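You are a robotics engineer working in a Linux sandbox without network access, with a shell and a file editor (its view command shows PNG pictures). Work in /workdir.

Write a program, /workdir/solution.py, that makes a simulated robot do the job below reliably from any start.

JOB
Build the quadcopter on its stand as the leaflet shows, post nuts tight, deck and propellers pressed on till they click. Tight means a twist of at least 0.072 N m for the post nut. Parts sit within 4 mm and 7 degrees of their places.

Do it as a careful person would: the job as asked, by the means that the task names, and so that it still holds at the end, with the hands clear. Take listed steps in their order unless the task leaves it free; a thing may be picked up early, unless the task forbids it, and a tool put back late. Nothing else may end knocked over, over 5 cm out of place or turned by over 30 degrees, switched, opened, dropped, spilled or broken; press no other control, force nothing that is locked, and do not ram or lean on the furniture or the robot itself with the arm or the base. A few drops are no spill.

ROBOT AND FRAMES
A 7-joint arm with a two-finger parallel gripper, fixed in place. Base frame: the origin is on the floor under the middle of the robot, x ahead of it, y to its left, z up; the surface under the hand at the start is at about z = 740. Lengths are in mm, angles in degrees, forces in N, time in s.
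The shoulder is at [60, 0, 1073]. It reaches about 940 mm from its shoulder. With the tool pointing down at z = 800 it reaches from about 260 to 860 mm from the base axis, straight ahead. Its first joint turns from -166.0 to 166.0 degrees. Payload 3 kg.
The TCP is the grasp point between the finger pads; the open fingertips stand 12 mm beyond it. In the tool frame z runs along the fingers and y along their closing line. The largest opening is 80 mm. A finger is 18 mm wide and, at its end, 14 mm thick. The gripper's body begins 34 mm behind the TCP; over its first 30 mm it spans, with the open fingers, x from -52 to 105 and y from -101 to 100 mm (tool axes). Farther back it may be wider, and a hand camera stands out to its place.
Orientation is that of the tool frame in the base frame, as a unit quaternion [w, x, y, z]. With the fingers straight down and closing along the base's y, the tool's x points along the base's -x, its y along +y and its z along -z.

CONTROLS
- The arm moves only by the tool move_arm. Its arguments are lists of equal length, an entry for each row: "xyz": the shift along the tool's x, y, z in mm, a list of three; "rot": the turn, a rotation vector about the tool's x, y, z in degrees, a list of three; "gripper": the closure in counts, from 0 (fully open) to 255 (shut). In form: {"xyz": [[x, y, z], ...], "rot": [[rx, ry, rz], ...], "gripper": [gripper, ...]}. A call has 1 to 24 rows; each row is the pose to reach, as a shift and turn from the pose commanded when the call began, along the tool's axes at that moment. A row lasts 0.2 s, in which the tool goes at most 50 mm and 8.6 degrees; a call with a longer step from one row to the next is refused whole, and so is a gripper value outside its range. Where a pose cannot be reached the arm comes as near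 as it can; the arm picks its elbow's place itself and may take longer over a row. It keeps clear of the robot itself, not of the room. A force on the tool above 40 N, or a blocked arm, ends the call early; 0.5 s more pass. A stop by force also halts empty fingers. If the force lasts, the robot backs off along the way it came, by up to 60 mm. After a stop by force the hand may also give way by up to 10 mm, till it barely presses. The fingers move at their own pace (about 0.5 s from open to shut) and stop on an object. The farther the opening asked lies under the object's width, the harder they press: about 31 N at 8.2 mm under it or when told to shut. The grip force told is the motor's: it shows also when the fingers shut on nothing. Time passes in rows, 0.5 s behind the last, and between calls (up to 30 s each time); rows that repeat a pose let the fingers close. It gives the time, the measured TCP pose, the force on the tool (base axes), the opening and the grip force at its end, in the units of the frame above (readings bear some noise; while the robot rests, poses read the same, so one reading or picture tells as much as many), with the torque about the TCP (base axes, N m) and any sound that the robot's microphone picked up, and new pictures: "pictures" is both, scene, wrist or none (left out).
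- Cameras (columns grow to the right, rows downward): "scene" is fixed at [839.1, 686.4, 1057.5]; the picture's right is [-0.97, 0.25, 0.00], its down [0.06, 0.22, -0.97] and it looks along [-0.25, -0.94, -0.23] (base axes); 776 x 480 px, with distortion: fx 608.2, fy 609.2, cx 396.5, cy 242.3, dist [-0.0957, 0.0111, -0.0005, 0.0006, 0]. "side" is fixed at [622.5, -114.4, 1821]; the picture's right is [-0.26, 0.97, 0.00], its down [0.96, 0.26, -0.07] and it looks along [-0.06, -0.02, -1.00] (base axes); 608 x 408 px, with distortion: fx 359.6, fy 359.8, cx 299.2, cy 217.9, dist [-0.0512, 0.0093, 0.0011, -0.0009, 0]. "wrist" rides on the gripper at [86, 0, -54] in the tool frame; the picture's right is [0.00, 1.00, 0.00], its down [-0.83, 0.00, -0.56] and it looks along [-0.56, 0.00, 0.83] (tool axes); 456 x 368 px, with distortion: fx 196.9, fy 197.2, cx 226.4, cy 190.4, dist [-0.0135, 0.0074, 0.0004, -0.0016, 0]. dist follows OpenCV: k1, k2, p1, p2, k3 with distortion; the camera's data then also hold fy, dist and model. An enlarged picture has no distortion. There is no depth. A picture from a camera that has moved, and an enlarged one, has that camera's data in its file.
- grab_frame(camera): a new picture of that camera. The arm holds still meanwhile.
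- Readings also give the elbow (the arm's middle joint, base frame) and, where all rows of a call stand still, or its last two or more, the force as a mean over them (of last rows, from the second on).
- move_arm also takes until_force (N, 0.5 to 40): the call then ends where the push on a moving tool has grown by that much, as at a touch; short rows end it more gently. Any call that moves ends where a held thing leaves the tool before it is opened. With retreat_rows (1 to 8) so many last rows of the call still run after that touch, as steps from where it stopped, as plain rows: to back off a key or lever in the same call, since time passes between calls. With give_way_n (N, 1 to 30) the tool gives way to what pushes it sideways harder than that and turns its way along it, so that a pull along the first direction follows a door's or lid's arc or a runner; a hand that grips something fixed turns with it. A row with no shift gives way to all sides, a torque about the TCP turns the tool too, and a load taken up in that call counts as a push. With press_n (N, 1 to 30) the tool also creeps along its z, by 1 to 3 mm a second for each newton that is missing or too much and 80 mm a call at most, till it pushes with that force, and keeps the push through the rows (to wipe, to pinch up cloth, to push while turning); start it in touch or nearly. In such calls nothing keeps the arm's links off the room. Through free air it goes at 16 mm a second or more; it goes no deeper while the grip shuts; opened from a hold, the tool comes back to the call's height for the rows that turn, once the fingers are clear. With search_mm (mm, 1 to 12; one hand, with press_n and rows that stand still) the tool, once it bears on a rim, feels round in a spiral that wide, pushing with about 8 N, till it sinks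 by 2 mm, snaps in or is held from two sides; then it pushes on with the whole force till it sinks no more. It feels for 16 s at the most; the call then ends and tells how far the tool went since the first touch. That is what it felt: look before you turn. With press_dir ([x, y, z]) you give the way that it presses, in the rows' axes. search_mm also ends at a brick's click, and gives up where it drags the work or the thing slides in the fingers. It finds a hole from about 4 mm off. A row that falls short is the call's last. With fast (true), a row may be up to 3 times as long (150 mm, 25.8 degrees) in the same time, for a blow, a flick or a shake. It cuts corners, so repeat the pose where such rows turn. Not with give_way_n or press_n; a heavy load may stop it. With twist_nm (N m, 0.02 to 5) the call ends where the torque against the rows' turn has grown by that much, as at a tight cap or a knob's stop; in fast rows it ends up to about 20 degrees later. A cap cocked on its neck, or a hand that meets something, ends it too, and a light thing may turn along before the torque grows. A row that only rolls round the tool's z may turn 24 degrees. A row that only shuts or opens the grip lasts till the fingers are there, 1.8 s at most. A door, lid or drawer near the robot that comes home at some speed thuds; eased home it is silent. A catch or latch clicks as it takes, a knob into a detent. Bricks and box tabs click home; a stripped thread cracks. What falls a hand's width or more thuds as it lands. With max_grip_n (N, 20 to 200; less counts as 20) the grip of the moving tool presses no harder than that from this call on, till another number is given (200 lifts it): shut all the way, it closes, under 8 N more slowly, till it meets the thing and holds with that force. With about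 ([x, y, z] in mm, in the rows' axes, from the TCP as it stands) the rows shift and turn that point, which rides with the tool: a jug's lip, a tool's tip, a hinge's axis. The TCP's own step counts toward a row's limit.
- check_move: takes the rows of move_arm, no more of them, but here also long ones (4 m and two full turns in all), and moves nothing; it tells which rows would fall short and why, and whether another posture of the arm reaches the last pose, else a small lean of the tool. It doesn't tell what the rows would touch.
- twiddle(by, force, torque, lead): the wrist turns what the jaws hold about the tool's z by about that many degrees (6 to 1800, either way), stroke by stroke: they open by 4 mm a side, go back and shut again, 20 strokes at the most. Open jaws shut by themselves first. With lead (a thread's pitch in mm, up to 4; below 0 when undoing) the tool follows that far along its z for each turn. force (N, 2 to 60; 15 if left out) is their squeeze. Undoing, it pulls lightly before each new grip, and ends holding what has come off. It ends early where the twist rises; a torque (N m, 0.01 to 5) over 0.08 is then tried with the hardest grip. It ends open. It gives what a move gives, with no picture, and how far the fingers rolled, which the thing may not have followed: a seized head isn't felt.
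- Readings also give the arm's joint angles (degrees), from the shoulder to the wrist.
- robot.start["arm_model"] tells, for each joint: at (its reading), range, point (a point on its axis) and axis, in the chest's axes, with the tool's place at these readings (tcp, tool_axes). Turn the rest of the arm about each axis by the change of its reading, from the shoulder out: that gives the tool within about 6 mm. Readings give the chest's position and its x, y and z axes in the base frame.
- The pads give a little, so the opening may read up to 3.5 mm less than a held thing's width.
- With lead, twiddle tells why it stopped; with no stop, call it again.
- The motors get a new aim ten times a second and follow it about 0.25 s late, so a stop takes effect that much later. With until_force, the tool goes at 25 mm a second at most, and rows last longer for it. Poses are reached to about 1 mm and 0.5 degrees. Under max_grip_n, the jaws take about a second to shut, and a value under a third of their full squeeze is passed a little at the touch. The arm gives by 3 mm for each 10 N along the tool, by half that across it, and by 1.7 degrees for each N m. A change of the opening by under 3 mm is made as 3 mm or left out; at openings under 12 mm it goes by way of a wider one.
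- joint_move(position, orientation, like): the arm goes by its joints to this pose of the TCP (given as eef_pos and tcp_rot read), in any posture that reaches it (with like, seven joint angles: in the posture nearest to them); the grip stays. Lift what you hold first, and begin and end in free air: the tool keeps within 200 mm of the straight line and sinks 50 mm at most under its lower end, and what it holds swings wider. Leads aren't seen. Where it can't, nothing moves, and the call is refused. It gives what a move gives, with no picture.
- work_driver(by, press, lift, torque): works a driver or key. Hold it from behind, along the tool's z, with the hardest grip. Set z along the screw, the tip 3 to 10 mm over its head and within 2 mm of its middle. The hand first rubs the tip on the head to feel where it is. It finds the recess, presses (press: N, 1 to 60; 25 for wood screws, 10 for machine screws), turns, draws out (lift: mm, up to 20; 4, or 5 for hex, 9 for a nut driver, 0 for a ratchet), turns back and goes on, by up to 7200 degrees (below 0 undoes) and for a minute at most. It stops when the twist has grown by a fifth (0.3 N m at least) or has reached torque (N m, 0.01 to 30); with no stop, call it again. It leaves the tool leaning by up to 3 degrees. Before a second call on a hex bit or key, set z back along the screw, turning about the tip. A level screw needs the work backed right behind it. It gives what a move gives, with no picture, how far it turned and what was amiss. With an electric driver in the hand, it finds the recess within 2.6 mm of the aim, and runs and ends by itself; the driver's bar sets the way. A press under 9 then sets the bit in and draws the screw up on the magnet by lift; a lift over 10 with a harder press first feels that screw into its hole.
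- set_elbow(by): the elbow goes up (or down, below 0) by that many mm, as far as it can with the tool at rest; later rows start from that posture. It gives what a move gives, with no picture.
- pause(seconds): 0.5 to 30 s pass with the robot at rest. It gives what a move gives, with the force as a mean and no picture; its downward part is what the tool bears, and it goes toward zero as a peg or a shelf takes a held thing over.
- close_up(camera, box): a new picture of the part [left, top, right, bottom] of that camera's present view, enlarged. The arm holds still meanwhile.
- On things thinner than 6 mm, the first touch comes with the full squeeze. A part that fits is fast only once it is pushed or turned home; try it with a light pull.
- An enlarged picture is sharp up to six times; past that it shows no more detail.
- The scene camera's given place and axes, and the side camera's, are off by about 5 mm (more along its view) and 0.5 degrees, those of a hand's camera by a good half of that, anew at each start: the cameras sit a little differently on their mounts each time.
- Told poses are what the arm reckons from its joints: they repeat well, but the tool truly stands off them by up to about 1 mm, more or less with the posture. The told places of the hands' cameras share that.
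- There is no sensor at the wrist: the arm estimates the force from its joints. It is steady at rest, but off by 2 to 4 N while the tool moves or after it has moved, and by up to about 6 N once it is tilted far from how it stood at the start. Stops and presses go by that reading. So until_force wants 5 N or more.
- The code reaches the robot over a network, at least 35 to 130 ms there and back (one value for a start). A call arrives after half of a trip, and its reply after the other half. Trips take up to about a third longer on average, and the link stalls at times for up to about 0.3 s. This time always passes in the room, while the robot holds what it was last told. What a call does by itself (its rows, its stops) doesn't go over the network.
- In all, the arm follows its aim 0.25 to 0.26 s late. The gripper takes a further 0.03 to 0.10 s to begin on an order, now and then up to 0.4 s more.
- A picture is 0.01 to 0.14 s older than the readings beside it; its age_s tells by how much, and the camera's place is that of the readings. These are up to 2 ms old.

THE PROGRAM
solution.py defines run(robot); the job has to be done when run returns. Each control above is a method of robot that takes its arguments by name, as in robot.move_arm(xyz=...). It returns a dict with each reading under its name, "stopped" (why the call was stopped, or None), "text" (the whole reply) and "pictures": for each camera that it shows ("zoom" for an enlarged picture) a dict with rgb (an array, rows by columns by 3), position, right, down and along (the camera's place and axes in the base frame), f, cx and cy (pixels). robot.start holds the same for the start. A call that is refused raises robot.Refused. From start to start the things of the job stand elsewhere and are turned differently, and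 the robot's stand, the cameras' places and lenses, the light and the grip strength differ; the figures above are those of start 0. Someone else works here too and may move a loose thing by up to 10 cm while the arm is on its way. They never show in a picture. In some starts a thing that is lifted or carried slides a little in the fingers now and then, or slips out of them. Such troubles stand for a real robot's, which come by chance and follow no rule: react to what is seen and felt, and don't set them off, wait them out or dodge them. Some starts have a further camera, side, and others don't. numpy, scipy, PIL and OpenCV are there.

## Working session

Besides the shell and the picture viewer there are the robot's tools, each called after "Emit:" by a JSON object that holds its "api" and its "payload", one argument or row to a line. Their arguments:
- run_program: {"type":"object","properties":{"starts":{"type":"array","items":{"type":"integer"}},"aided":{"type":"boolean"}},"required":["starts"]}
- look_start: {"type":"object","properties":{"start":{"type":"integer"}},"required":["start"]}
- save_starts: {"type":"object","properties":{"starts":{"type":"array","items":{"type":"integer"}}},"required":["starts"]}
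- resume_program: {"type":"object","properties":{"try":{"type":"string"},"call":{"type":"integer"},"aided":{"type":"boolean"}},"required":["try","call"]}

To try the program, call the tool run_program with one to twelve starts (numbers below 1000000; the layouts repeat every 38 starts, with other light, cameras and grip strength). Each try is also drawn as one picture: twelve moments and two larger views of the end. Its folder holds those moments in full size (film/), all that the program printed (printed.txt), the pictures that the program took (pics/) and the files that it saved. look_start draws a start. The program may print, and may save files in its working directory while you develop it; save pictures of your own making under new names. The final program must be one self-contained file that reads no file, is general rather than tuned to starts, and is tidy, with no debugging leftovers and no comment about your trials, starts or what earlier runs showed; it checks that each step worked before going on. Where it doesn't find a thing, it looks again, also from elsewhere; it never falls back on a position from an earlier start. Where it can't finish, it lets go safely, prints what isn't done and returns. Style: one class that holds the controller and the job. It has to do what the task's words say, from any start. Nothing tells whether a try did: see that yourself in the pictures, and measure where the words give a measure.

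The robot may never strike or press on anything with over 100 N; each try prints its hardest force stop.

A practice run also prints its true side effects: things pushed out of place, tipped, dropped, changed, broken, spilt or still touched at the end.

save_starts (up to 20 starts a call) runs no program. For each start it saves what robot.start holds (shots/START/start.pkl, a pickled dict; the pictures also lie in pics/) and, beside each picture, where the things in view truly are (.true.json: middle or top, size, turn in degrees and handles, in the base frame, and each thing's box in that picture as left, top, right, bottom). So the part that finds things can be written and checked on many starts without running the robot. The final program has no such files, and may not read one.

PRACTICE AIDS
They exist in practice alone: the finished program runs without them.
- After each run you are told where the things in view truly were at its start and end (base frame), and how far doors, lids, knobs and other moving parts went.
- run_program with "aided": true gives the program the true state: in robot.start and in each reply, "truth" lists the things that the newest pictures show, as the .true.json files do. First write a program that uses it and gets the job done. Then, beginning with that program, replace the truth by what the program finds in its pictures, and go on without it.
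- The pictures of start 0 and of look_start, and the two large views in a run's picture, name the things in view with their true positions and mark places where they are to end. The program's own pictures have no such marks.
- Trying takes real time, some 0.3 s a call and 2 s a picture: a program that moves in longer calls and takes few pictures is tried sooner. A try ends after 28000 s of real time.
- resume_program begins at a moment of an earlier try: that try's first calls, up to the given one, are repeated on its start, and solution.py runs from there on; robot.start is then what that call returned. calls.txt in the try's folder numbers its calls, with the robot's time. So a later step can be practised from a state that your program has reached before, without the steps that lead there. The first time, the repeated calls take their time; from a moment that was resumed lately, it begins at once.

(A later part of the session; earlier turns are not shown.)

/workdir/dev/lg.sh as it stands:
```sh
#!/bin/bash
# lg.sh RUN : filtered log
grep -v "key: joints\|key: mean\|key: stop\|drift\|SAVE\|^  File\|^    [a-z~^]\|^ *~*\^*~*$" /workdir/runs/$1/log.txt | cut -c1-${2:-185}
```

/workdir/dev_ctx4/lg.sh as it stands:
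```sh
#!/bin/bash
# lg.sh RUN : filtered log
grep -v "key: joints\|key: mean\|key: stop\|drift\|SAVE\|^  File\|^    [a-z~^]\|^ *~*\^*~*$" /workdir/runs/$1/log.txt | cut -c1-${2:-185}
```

```bash
cd /workdir; dev/lg.sh 017_start1 175 | grep -B3 -A4 "slipped" | grep -v "key: f" | head -40;  dev/lg.sh 017_start1 175 | grep -B2 -A2 "not where\|not look" | head -24; for s in 12 13; do dev/lg.sh 017_start$s 175 | grep -B3 -A1 "slipped"; done
```

```text
[472 t715]   descend left -0.08 err [ 0.07 -0.43  0.19  0.31  0.06  0.08] F [0.2 1.  0.7]
[475 t718]   held lying nut w 12.7 d [-0.01 -5.3   0.  ] dp [-0.78 -0.06  0.52] fits 43 shown 0.79 o070 TRUE [ 0.5 -0.1  0.2] tilt 90
[477 t721]    STOP: the held thing left the tool; the commanded pose is now the measured one F [ 0.1 -0.6  1. ] w 0.0 at [ 131.47 -180.13   65.59] yaw -180.0 tilt 0.0
[478 t722] SETBACK the nut slipped out of the fingers
[489 t733] locate lying nut [ 128.56 -169.9     0.06] yaw 10.4 tilt 0.0 moved 23.1 fits 19 shown 0.77 o071
[489 t733] grasp lying nut grip [ 6.12  0.   15.65] yaw -0 lean 45 w 14 o 24
[500 t746]   descend left 0.27 err [ 0.55 -0.09  0.16  0.12  0.12  0.23] F [0.1 1.2 2.2]
[503 t749]   held lying nut w 12.7 d [-0.   -0.11 -0.01] dp [ 0.32 -0.06  0.45] fits 1 shown 0.84 o072 TRUE [ 0.2 -0.  -0.3] tilt 90
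--
[980 t1766]   held orange propeller w 11.6 d [-0.    0.   -0.11] dp [-0.08 -0.56 -0.05] fits 1 shown 0.93 o147 TRUE [-0.6  0.4 -0.9] tilt 0
[984 t1772]    STOP: the held thing left the tool; the commanded pose is now the measured one F [-3.5  6.7 -1.6] w 0.0 at [117.18 -86.76 172.42] yaw -180.0 tilt 0.0
[984 t1772]    key: heard thud
[985 t1773] SETBACK the orange propeller slipped out of the fingers
[993 t1784] locate white propeller [-140.96  190.04   -0.38] yaw -99.8 tilt 0.0 moved 0.7 fits 3 shown 0.95 o148
[993 t1784] grasp white propeller grip [ 1.24 -0.   15.92] yaw 180 lean 15 w 14 o 24
[1002 t1794]   descend left 0.09 err [ 0.32  0.14 -0.01  0.   -0.15 -0.25] F [ 0.   2.  -0.5]
[1005 t1797]   held white propeller w 13.0 d [-0.02  0.06  0.16] dp [ 0.38 -0.31  0.06] fits 1 shown 0.94 o149 
[1006 t1799]    STOP: stopped in row 3: the held thing left the tool; the commanded pose is now the measured one F [-0.3  2.2 -0.4] w 0.0 at [-140.65  188.5    61.35] yaw -180
[1007 t1800] SETBACK the white propeller slipped out of the fingers
[1015 t1809] locate white propeller [-139.75  191.26   -0.36] yaw -102.2 tilt 0.0 moved 1.7 fits 3 shown 0.95 o150
[1015 t1809] grasp white propeller grip [ 1.24 -0.   15.92] yaw 180 lean 15 w 14 o 24
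[1024 t1819]   descend left -0.44 err [-0.07 -0.34  0.43  0.16  0.03 -0.12] F [0.1 2.1 1.3]
[1027 t1822]   held white propeller w 13.0 d [0.02 0.07 0.07] dp [ 0.92 -0.35  0.29] fits 1 shown 0.96 o151 
[1154 t1984] == INSTALL orange propeller
[1162 t1994] locate orange propeller [115.47 -84.52   0.09] yaw 125.6 tilt 0.0 moved 0.0 fits 2 shown 0.07 o174
[1162 t1994] SETBACK the orange propeller is not where it was
[1164 t1996] SURVEY ('orange propeller',)
[1190 t2021]   surveyed 1
[1199 t2031] locate orange propeller [-72.6   58.19  10.44] yaw 134.8 tilt 2.6 moved 0.0 fits 2 shown 0.32 o175
[1199 t2031] SETBACK the orange propeller is not where it was
[1200 t2033] SURVEY ('orange propeller',)
[1227 t2060]   surveyed 1
[1238 t2073] locate orange propeller [-61.53  63.4   -0.06] yaw 133.0 tilt 0.0 moved 45.9 fits 10 shown 0.37 o176
[1238 t2073] SETBACK the orange propeller does not look as it should
[1239 t2074] SURVEY ['plate', 'red arm', 'black arm', 'power board', 'nut', 'lying nut', 'camera', 'autopilot', 'deck', 'battery', 'white propeller', 'orange propeller']
[1265 t2098]   surveyed 1
--
[1293 t2146] set down orange propeller [  48. -308.   -0.] yaw -14.6 tilt 0.0
[1301 t2152] locate orange propeller [  50.05 -308.64    0.24] yaw 160.0 tilt 0.0 moved 2.2 fits 10 shown 0.24 o180
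[1301 t2152] SETBACK the orange propeller does not look as it should
[1303 t2155] SURVEY ('orange propeller',)
[1330 t2181]   surveyed 0
[66 t83]   descend left 0.08 err [-0.51  0.21 -0.12 -0.02  0.08  0.11] F [1.4 0.3 1. ]
[69 t86]   held plate w 55.3 d [ 0.68  0.04 -0.4 ] dp [ 0.97 -0.17  0.14] fits 1 shown 0.84 o002 TRUE [ 0.5  1.2 -0.9] tilt 5
[70 t87]    STOP: stopped in row 4: the held thing left the tool; the commanded pose is now the measured one F [1.3 0.5 0.2] w 0.0 at [ -61.59 -214.94   55.17] yaw -180.0 tilt
[71 t89] SETBACK the plate slipped out of the fingers
[81 t98] locate plate [ -63.81 -216.53    6.86] yaw 3.1 tilt 5.3 moved 6.0 fits 10 shown 0.85 o003
[520 t954] grasp lying nut grip [ 6.   -1.79 18.89] yaw 90 lean 30 w 28.1 o 38.1
[530 t965]   descend left 0.26 err [ 0.56  0.59  0.02 -0.04 -0.16 -0.13] F [-0.1 -0.1  1.8]
[533 t968]   held lying nut w 27.6 d [-0.12  0.03  0.08] dp [-0.26 -0.31 -0.24] fits 1 shown 0.81 o078 TRUE [-0.7  0.8 -0.4] tilt 92
[538 t975] SETBACK the lying nut slipped out of the fingers
[548 t985] locate lying nut [  28.76 -192.53   -0.61] yaw 0.8 tilt 0.0 moved 4.9 fits 19 shown 0.84 o079
```

```bash
cd /workdir; wc -l dev/p*.py dev/quad.py; cat dev/p1.py
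```

```text
   320 dev/p1.py
   576 dev/p2.py
   107 dev/p3.py
   413 dev/p4.py
   135 dev/p5.py
    41 dev/plan.py
  1551 dev/quad.py
  3143 total
"""Builds the quadcopter on its stand, step by step as the leaflet shows.

The hand camera finds the parts by colour and measures them by fitting the edges of
simple solid models to enlarged pictures. Lengths are in mm, angles in degrees.
"""
import contextlib
import itertools

import cv2
import numpy as np
from scipy.ndimage import binary_opening
from scipy.spatial import ConvexHull, cKDTree
from scipy.spatial.transform import Rotation


# ---------------------------------------------------------------- poses

def pose(x=0.0, y=0.0, z=0.0, yaw=0.0, pitch=0.0, roll=0.0):
    """A 4 x 4 pose from a place and three turns."""
    T = np.eye(4)
    T[:3, :3] = Rotation.from_euler("ZYX", [yaw, pitch, roll], degrees=True).as_matrix()
    T[:3, 3] = x, y, z
    return T


def nudge(step):
    """A pose from a shift and a rotation vector."""
    T = np.eye(4)
    T[:3, :3] = cv2.Rodrigues(np.radians(np.asarray(step[3:6], float)))[0]
    T[:3, 3] = step[:3]
    return T


def step_of(T):
    """The shift and rotation vector of a pose."""
    return np.r_[T[:3, 3], Rotation.from_matrix(T[:3, :3]).as_rotvec(degrees=True)]


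def raised(T, height):
    return pose(z=height) @ T


def apply(T, points):
    return np.asarray(points, float) @ T[:3, :3].T + T[:3, 3]


def yaw_of(T):
    """The heading of a pose, read from its y axis."""
    return np.degrees(np.arctan2(-T[0, 1], T[1, 1]))


def slant_of(direction):
    """The angle between a direction and the vertical."""
    return np.degrees(np.arctan2(np.hypot(direction[0], direction[1]), abs(direction[2])))


def wrap(angle):
    return (angle + 180.0) % 360.0 - 180.0


def project(view, points):
    """Pixels of points that are given in the camera's axes."""
    return points[..., :2] / np.maximum(points[..., 2:], 1.0) * view["f"] + view["centre"]


inv, norm = np.linalg.inv, np.linalg.norm


# ---------------------------------------------------------------- shapes: lists of (corners, colour) of convex solids

def prism(outline, z0, z1, colour):
    return [(np.array([(x, y, z) for x, y in outline for z in (z0, z1)], float), colour)]


def box(x0, x1, y0, y1, z0, z1, colour):
    return prism([(x0, y0), (x1, y0), (x1, y1), (x0, y1)], z0, z1, colour)


def slab(half_x, half_y, z0, z1, colour, x=0.0, y=0.0):
    return box(x - half_x, x + half_x, y - half_y, y + half_y, z0, z1, colour)


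def lathe(profile, colour, x=0.0, y=0.0):
    """A round solid from (radius, z) pairs."""
    turn = np.radians(np.arange(0, 360, 18))
    return [(np.array([(x + r * np.cos(a), y + r * np.sin(a), z) for r, z in profile for a in turn]), colour)]


def disc(radius, z, colour, x=0.0, y=0.0):
    """A flat round mark, such as the mouth of a hole."""
    return lathe([(radius, z), (radius, z + 0.04)], colour, x, y)


def bar(section, half_length, colour):
    """A bar along y from its (x, z) section."""
    return [(np.array([(x, y, z) for x, z in section for y in (-half_length, half_length)], float), colour)]


def guide(gap, thickness, half_length, z0, z1, colour):
    """An upright wall at x = gap whose top flares outward."""
    far, knee = gap + thickness, z1 - 3.2
    return (bar([(gap, z0), (far, z0), (far, knee), (gap, knee)], half_length, colour)
            + bar([(gap, knee), (far, knee), (gap + 1.9 + min(thickness, 3), z1), (gap + 1.9, z1)],
                  half_length, colour))


def rounded(half_x, half_y, z0, z1, radius, colour, all_round=True):
    """A box with round upright edges, or with all edges round."""
    turn = np.radians(np.arange(0, 91, 22.5))
    points = []
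    for lean in turn if all_round else [0.0]:
        r, drop = radius * np.cos(lean), radius * (1 - np.sin(lean)) * all_round
        points += [(sx * (half_x - radius + r * np.cos(a)), sy * (half_y - radius + r * np.sin(a)), z)
                   for a in turn for sx in (-1, 1) for sy in (-1, 1) for z in (z0 + drop, z1 - drop)]
    return [(np.unique(np.round(points, 6), axis=0), colour)]


def moved(T, solids):
    return [(apply(T, points), colour) for points, colour in solids]


def around(yaws, solids):
    return [solid for yaw in yaws for solid in moved(pose(yaw=yaw), solids)]


ENDS, SIDES, QUARTERS = (0, 180), (90, 270), (0, 90, 180, 270)


def stand_shape():
    shape = slab(101.7, 101.7, 0, 7, "wood") + slab(57.8, 16.8, 7, 19, "wood")
    cradle = {colour: slab(11.7, 11.7, 7, 22, colour, x=113.2)
              + moved(pose(x=84), around(SIDES, guide(7.8, 3, 4.9, 7, 28.5, colour))) for colour in ("red", "grey")}
    shape += around((45, 315), cradle["red"]) + around((135, 225), cradle["grey"])
    shape += around(ENDS, guide(62.4, 3, 7.9, 7, 26, "wood"))
    return shape + around(ENDS, moved(pose(x=52), around(SIDES, guide(28.6, 3, 4.9, 7, 26, "wood"))))


def plate_shape():
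    pocket = around(ENDS, guide(9.9, 1.9, 13.5, 3, 9, "teal")) + around(SIDES, guide(9.9, 1.9, 9.9, 3, 11.2, "teal"))
    return (rounded(61.85, 27.9, 0, 3, 5, "black", False) + moved(pose(x=48), pocket)
            + slab(8, 9.95, 3, 4.5, "green", x=-48.1) + slab(4, 4, 4.5, 5.1, "black", x=-48.1)
            + around(QUARTERS, lathe([(2.05, 3), (2.05, 18), (1.1, 19.2)], None, 20, 20)
                     + lathe([(1.45, 3), (1.45, 6.8), (0.85, 7.8)], None, 10, 10)))


def arm_shape(colour):
    return (box(-49.3, 54.8, -6.95, 6.95, 0, 4.1, "black") + disc(1.95, 4.1, None, -44.1) + disc(2.35, 4.1, None, -29.9)
            + slab(7, 7.1, 0, 6.1, colour) + lathe([(14, 0), (14, 4.1)], "black", 54.9)
            + lathe([(13.6, 6), (13.6, 20.3), (12.35, 21.8)], colour, 54.9)
            + lathe([(1.95, 21.8), (1.95, 29.3), (1, 30.8)], None, 54.9))


def power_shape():
    return (slab(26.95, 26.95, 0, 2.9, "blue") + slab(9, 9, 2.9, 4.7, None)
            + around(QUARTERS, disc(4.3, 2.9, None, 20, 20) + disc(2.4, 2.9, None, 20, 20)))


def autopilot_shape():
    return (slab(26.9, 26.9, 0, 3, "green") + slab(7, 7, 3, 4, "black", x=-6) + box(-26, -19, -12, 12, 3, 6.1, "white")
            + prism([(25.2, 0), (12.8, 11.4), (12.8, -11.4)], 3, 3.04, "white") + box(3.8, 12.8, -4.2, 4.2, 3, 3.04, "white")
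            + around(QUARTERS, lathe([(4.55, 3), (4.55, 6.75)], "black", 20, 20) + disc(2.4, 6.75, None, 20, 20)))


def deck_shape():
    end, side = (bar([(gap, 3.5), (gap + 3.15, 3.5), (gap + 3.15, top), (gap + 1.85, top), (gap, top - 3.5)], half_length, "teal")
                 for gap, half_length, top in ((30.3, 16.9, 11.7), (13.5, 30.8, 15.9)))
    return (slab(33.8, 25.95, 0, 3.5, "teal") + around(QUARTERS, disc(2.6, 3.5, None, 20, 20))
            + around(ENDS, end) + around(SIDES, side))


def nut_shape():
    return (lathe([(6.5, 0), (7, 0.5), (7, 15.4), (6.5, 15.9)], "brass") + moved(pose(roll=180), disc(2, 0, None))
            + lathe([(1.8, 15.9), (1.8, 26.8), (0.8, 28.1)], "steel"))


def camera_shape():
    return (rounded(9.55, 9.55, 0, 21.9, 1.5, "white")
            + moved(pose(z=14.4, pitch=90), lathe([(6.4, 9.5), (6.4, 17.5), (5.4, 18.5)], "black")))


def battery_shape():
    return rounded(29.7, 13.1, 0, 25.9, 2.5, "brass") + slab(25.9, 9.9, 25.9, 25.94, "label")


def propeller_shape(colour, hand):
    sections = [[(r, side * half, 6.1 + hand * side * half * twist + face) for side in (-1, 1) for face in (-0.4, 0.4)]
                for r, half, twist in [(6.5, 3.3, 0.45), (20, 6.1, 0.55), (35, 7.7, 0.42), (48, 6.9, 0.3),
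                                       (57, 5.2, 0.22), (63.3, 1.8, 0.16)]]
    blade = [(np.array(a + b), colour) for a, b in zip(sections, sections[1:])]
    return lathe([(7, 0), (7, 11.4), (5.7, 13.6)], colour) + around(ENDS, blade)


def finger_shape(opening):
    """Both fingers and the body behind them, in the tool's axes."""
    finger = (bar([(0, -6), (14, -6), (14, 12), (0, 12)], 9, None)
              + bar([(7, -6), (14, -6), (26, -24), (26, -34), (15, -34), (15, -20)], 10.5, None))
    return around(SIDES, moved(pose(x=opening / 2), finger)) + slab(23, 102, -60, -33, None)


def pads_model():
    """The crisp edges of the black pads on the wide open fingers, in the tool's axes."""
    edges = edges_of(around(ENDS, box(-8.74, 8.74, 40, 49.39, -4.63, 10.6, None)), 0.5)
    x, y = edges["points"][:, 0], np.abs(edges["points"][:, 1])
    crisp = (y > 42) & ((x > 8.7) | (y < 46.5))
    return {**{key: values[crisp] for key, values in edges.items()}, "hulls": []}


def crossing(planes, points, rays, margin=0.0):
    """Where rays from points enter and leave a convex solid that is grown by a margin."""
    rate = rays @ planes[:, :3].T
    t = (margin - points @ planes[:, :3].T - planes[:, 3]) / np.where(np.abs(rate) < 1e-9, 1e-9, rate)
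    return np.where(rate <= -1e-9, t, -1e9).max(1), np.where(rate > -1e-9, t, 1e9).min(1)


def planes_of(solids):
    return [np.unique(np.round(ConvexHull(points).equations, 5), axis=0) for points, _ in solids]


def hidden(hulls, points, eye, margin):
    """Which points an eye cannot see behind some solids."""
    covered = np.zeros(len(points), bool)
    for planes in hulls:
        enter, leave = crossing(planes, points, eye - points, margin)
        covered |= np.maximum(enter, 0) < np.minimum(leave, 1)
    return covered


def edges_of(solids, spacing):
    """Points along the edges of a shape, with the edges' directions and their two faces. Flush seams are left out."""
    hulls, kept = planes_of(solids), []
    for points, colour in solids:
        hull, rows = ConvexHull(points), []
        mark = np.ptp(points, axis=0).min() < 0.1
        for i, (corners, neighbours) in enumerate(zip(hull.simplices, hull.neighbors)):
            for k, j in enumerate(neighbours):
                n1, n2 = hull.equations[i, :3], hull.equations[j, :3]
                a, b = points[np.delete(corners, k)]
                length = norm(b - a)
                if j < i or n1 @ n2 > 0.9999 or length < 0.2:
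                    continue
                count = max(1, round(length / spacing))
                rows += [[*(a + t * (b - a)), *((b - a) / length), *n1, *n2, length / count / spacing / (1 + mark)]
                         for t in (np.arange(count) + 0.5) / count]
        rows = np.array(rows)
        for planes, (other, shade) in zip(hulls, solids):
            for a, b in ((6, 9), (9, 6)) if other is not points and shade == colour else ():
                beyond = rows[:, :3] + 0.25 * rows[:, a:a + 3]
                under, over = ((beyond + lift * rows[:, b:b + 3]) @ planes[:, :3].T + planes[:, 3] for lift in (-0.2, 0.3))
                rows = rows[(under.max(1) > 0) | (over.max(1) < 0)]
        kept.append(rows)
    rows = np.vstack(kept)
    return {"points": rows[:, :3], "along": rows[:, 3:6], "n1": rows[:, 6:9], "n2": rows[:, 9:12], "weight": rows[:, 12]}


def skin_of(solids, cell):
    """A shape from above, on a grid: its top points, their colours, and a ring of points just outside it."""
    corners = np.vstack([points for points, _ in solids])
    xs, ys = (np.arange(corners[:, k].min() - 4.5 * cell, corners[:, k].max() + 5 * cell, cell) for k in (0, 1))
    grid = np.array([(x, y, 0.0) for x in xs for y in ys])
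    top, colours = np.full(len(grid), -1e9), np.full(len(grid), None)
    for planes, (_, colour) in zip(planes_of(solids), solids):
        enter, leave = crossing(planes, grid, np.array([[0.0, 0.0, 1.0]]))
        over = (enter < leave) & (leave > top - 0.01)
        top[over], colours[over] = leave[over], colour
    inside = top > -1e9
    away = cv2.distanceTransform((~inside).reshape(len(xs), -1).astype(np.uint8), cv2.DIST_L2, 3).ravel()
    grid[:, 2] = np.where(inside, top, np.median(top[inside]))
    return grid[inside], colours[inside], grid[(away > 1.8) & (away < 3.2)]


def model_of(solids, spacing=1.5):
    """All that the vision and the tests for room need to know of a shape."""
    model = edges_of(solids, spacing)
    thick = [solid for solid in solids if np.ptp(solid[0], axis=0).min() > 0.1]
    cloud = np.vstack([skin_of(thick, 2 * spacing)[0], model["points"]])
    cloud = cloud[np.unique(np.floor(cloud / (1.5 * spacing)), axis=0, return_index=True)[1]]
    corners = np.vstack([points for points, _ in solids])
    return {**model, "solids": solids, "hulls": planes_of(thick), "cloud": cloud,
            "corners": corners, "middle": (corners.min(0) + corners.max(0)) / 2}


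def pattern_of(solids, cell):
    """Points at which a shape shows its colours from above, and points beside it that should not show them."""
    points, colours, ring = skin_of(solids, cell)
    names = sorted({c for c in colours if c}, key=lambda name: -np.sum(colours == name))
    groups = {name: points[colours == name] for name in names}
    weights = np.array([len(group) for group in groups.values()]) ** 0.5
    others = np.vstack([ring, points[colours != names[0]]])
    depth = norm(groups[names[0]][:, None, :2] - others[None, :, :2], axis=2).min(1)
    mixed = np.random.default_rng(0).permutation
    return {"groups": {name: mixed(group)[:70] for name, group in groups.items()}, "weights": weights / weights.sum(),
            "ring": mixed(ring)[:70], "anchor": groups[names[0]][depth.argmax()], "cell": cell,
            "middle": (points.min(0) + points.max(0)) / 2}


def span_of(image, least=300):
    """The convex outline of the large patches of a map, filled."""
    _, labels, stats, _ = cv2.connectedComponentsWithStats(image.astype(np.uint8))
    cells = np.argwhere(image & (stats[labels, cv2.CC_STAT_AREA] > least))[:, ::-1]
    span = np.zeros(image.shape, np.uint8)
    if len(cells):
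        cv2.fillConvexPoly(span, cv2.convexHull(cells.astype(np.int32)), 1)
    return span > 0


def grown(image, cells):
    """A map grown, or shrunk, by some cells."""
    change = cv2.dilate if cells > 0 else cv2.erode
    return change(image.astype(np.uint8), np.ones((2 * abs(cells) + 1,) * 2, np.uint8)) > 0


def grips(width, tips, xs=(0,), yaws=ENDS, leans=(0,)):
    """Ways to hold a part, as (tool pose in its axes, width), with the fingers' lowest corner at the height of a tip."""
    ways = []
    for lean, tip, x, yaw in itertools.product(leans, tips, xs, yaws):
        T = pose(yaw=yaw, pitch=lean) @ pose(pitch=180)
        T[:2, 3] = (x, 0) - apply(T, (np.clip(-0.3 * lean, -9, 9), 0, 12))[:2]
        T[2, 3] = tip - apply(T, (-9 * np.sign(lean), 0, 12))[2]
        ways.append((T, width))
    return ways
```

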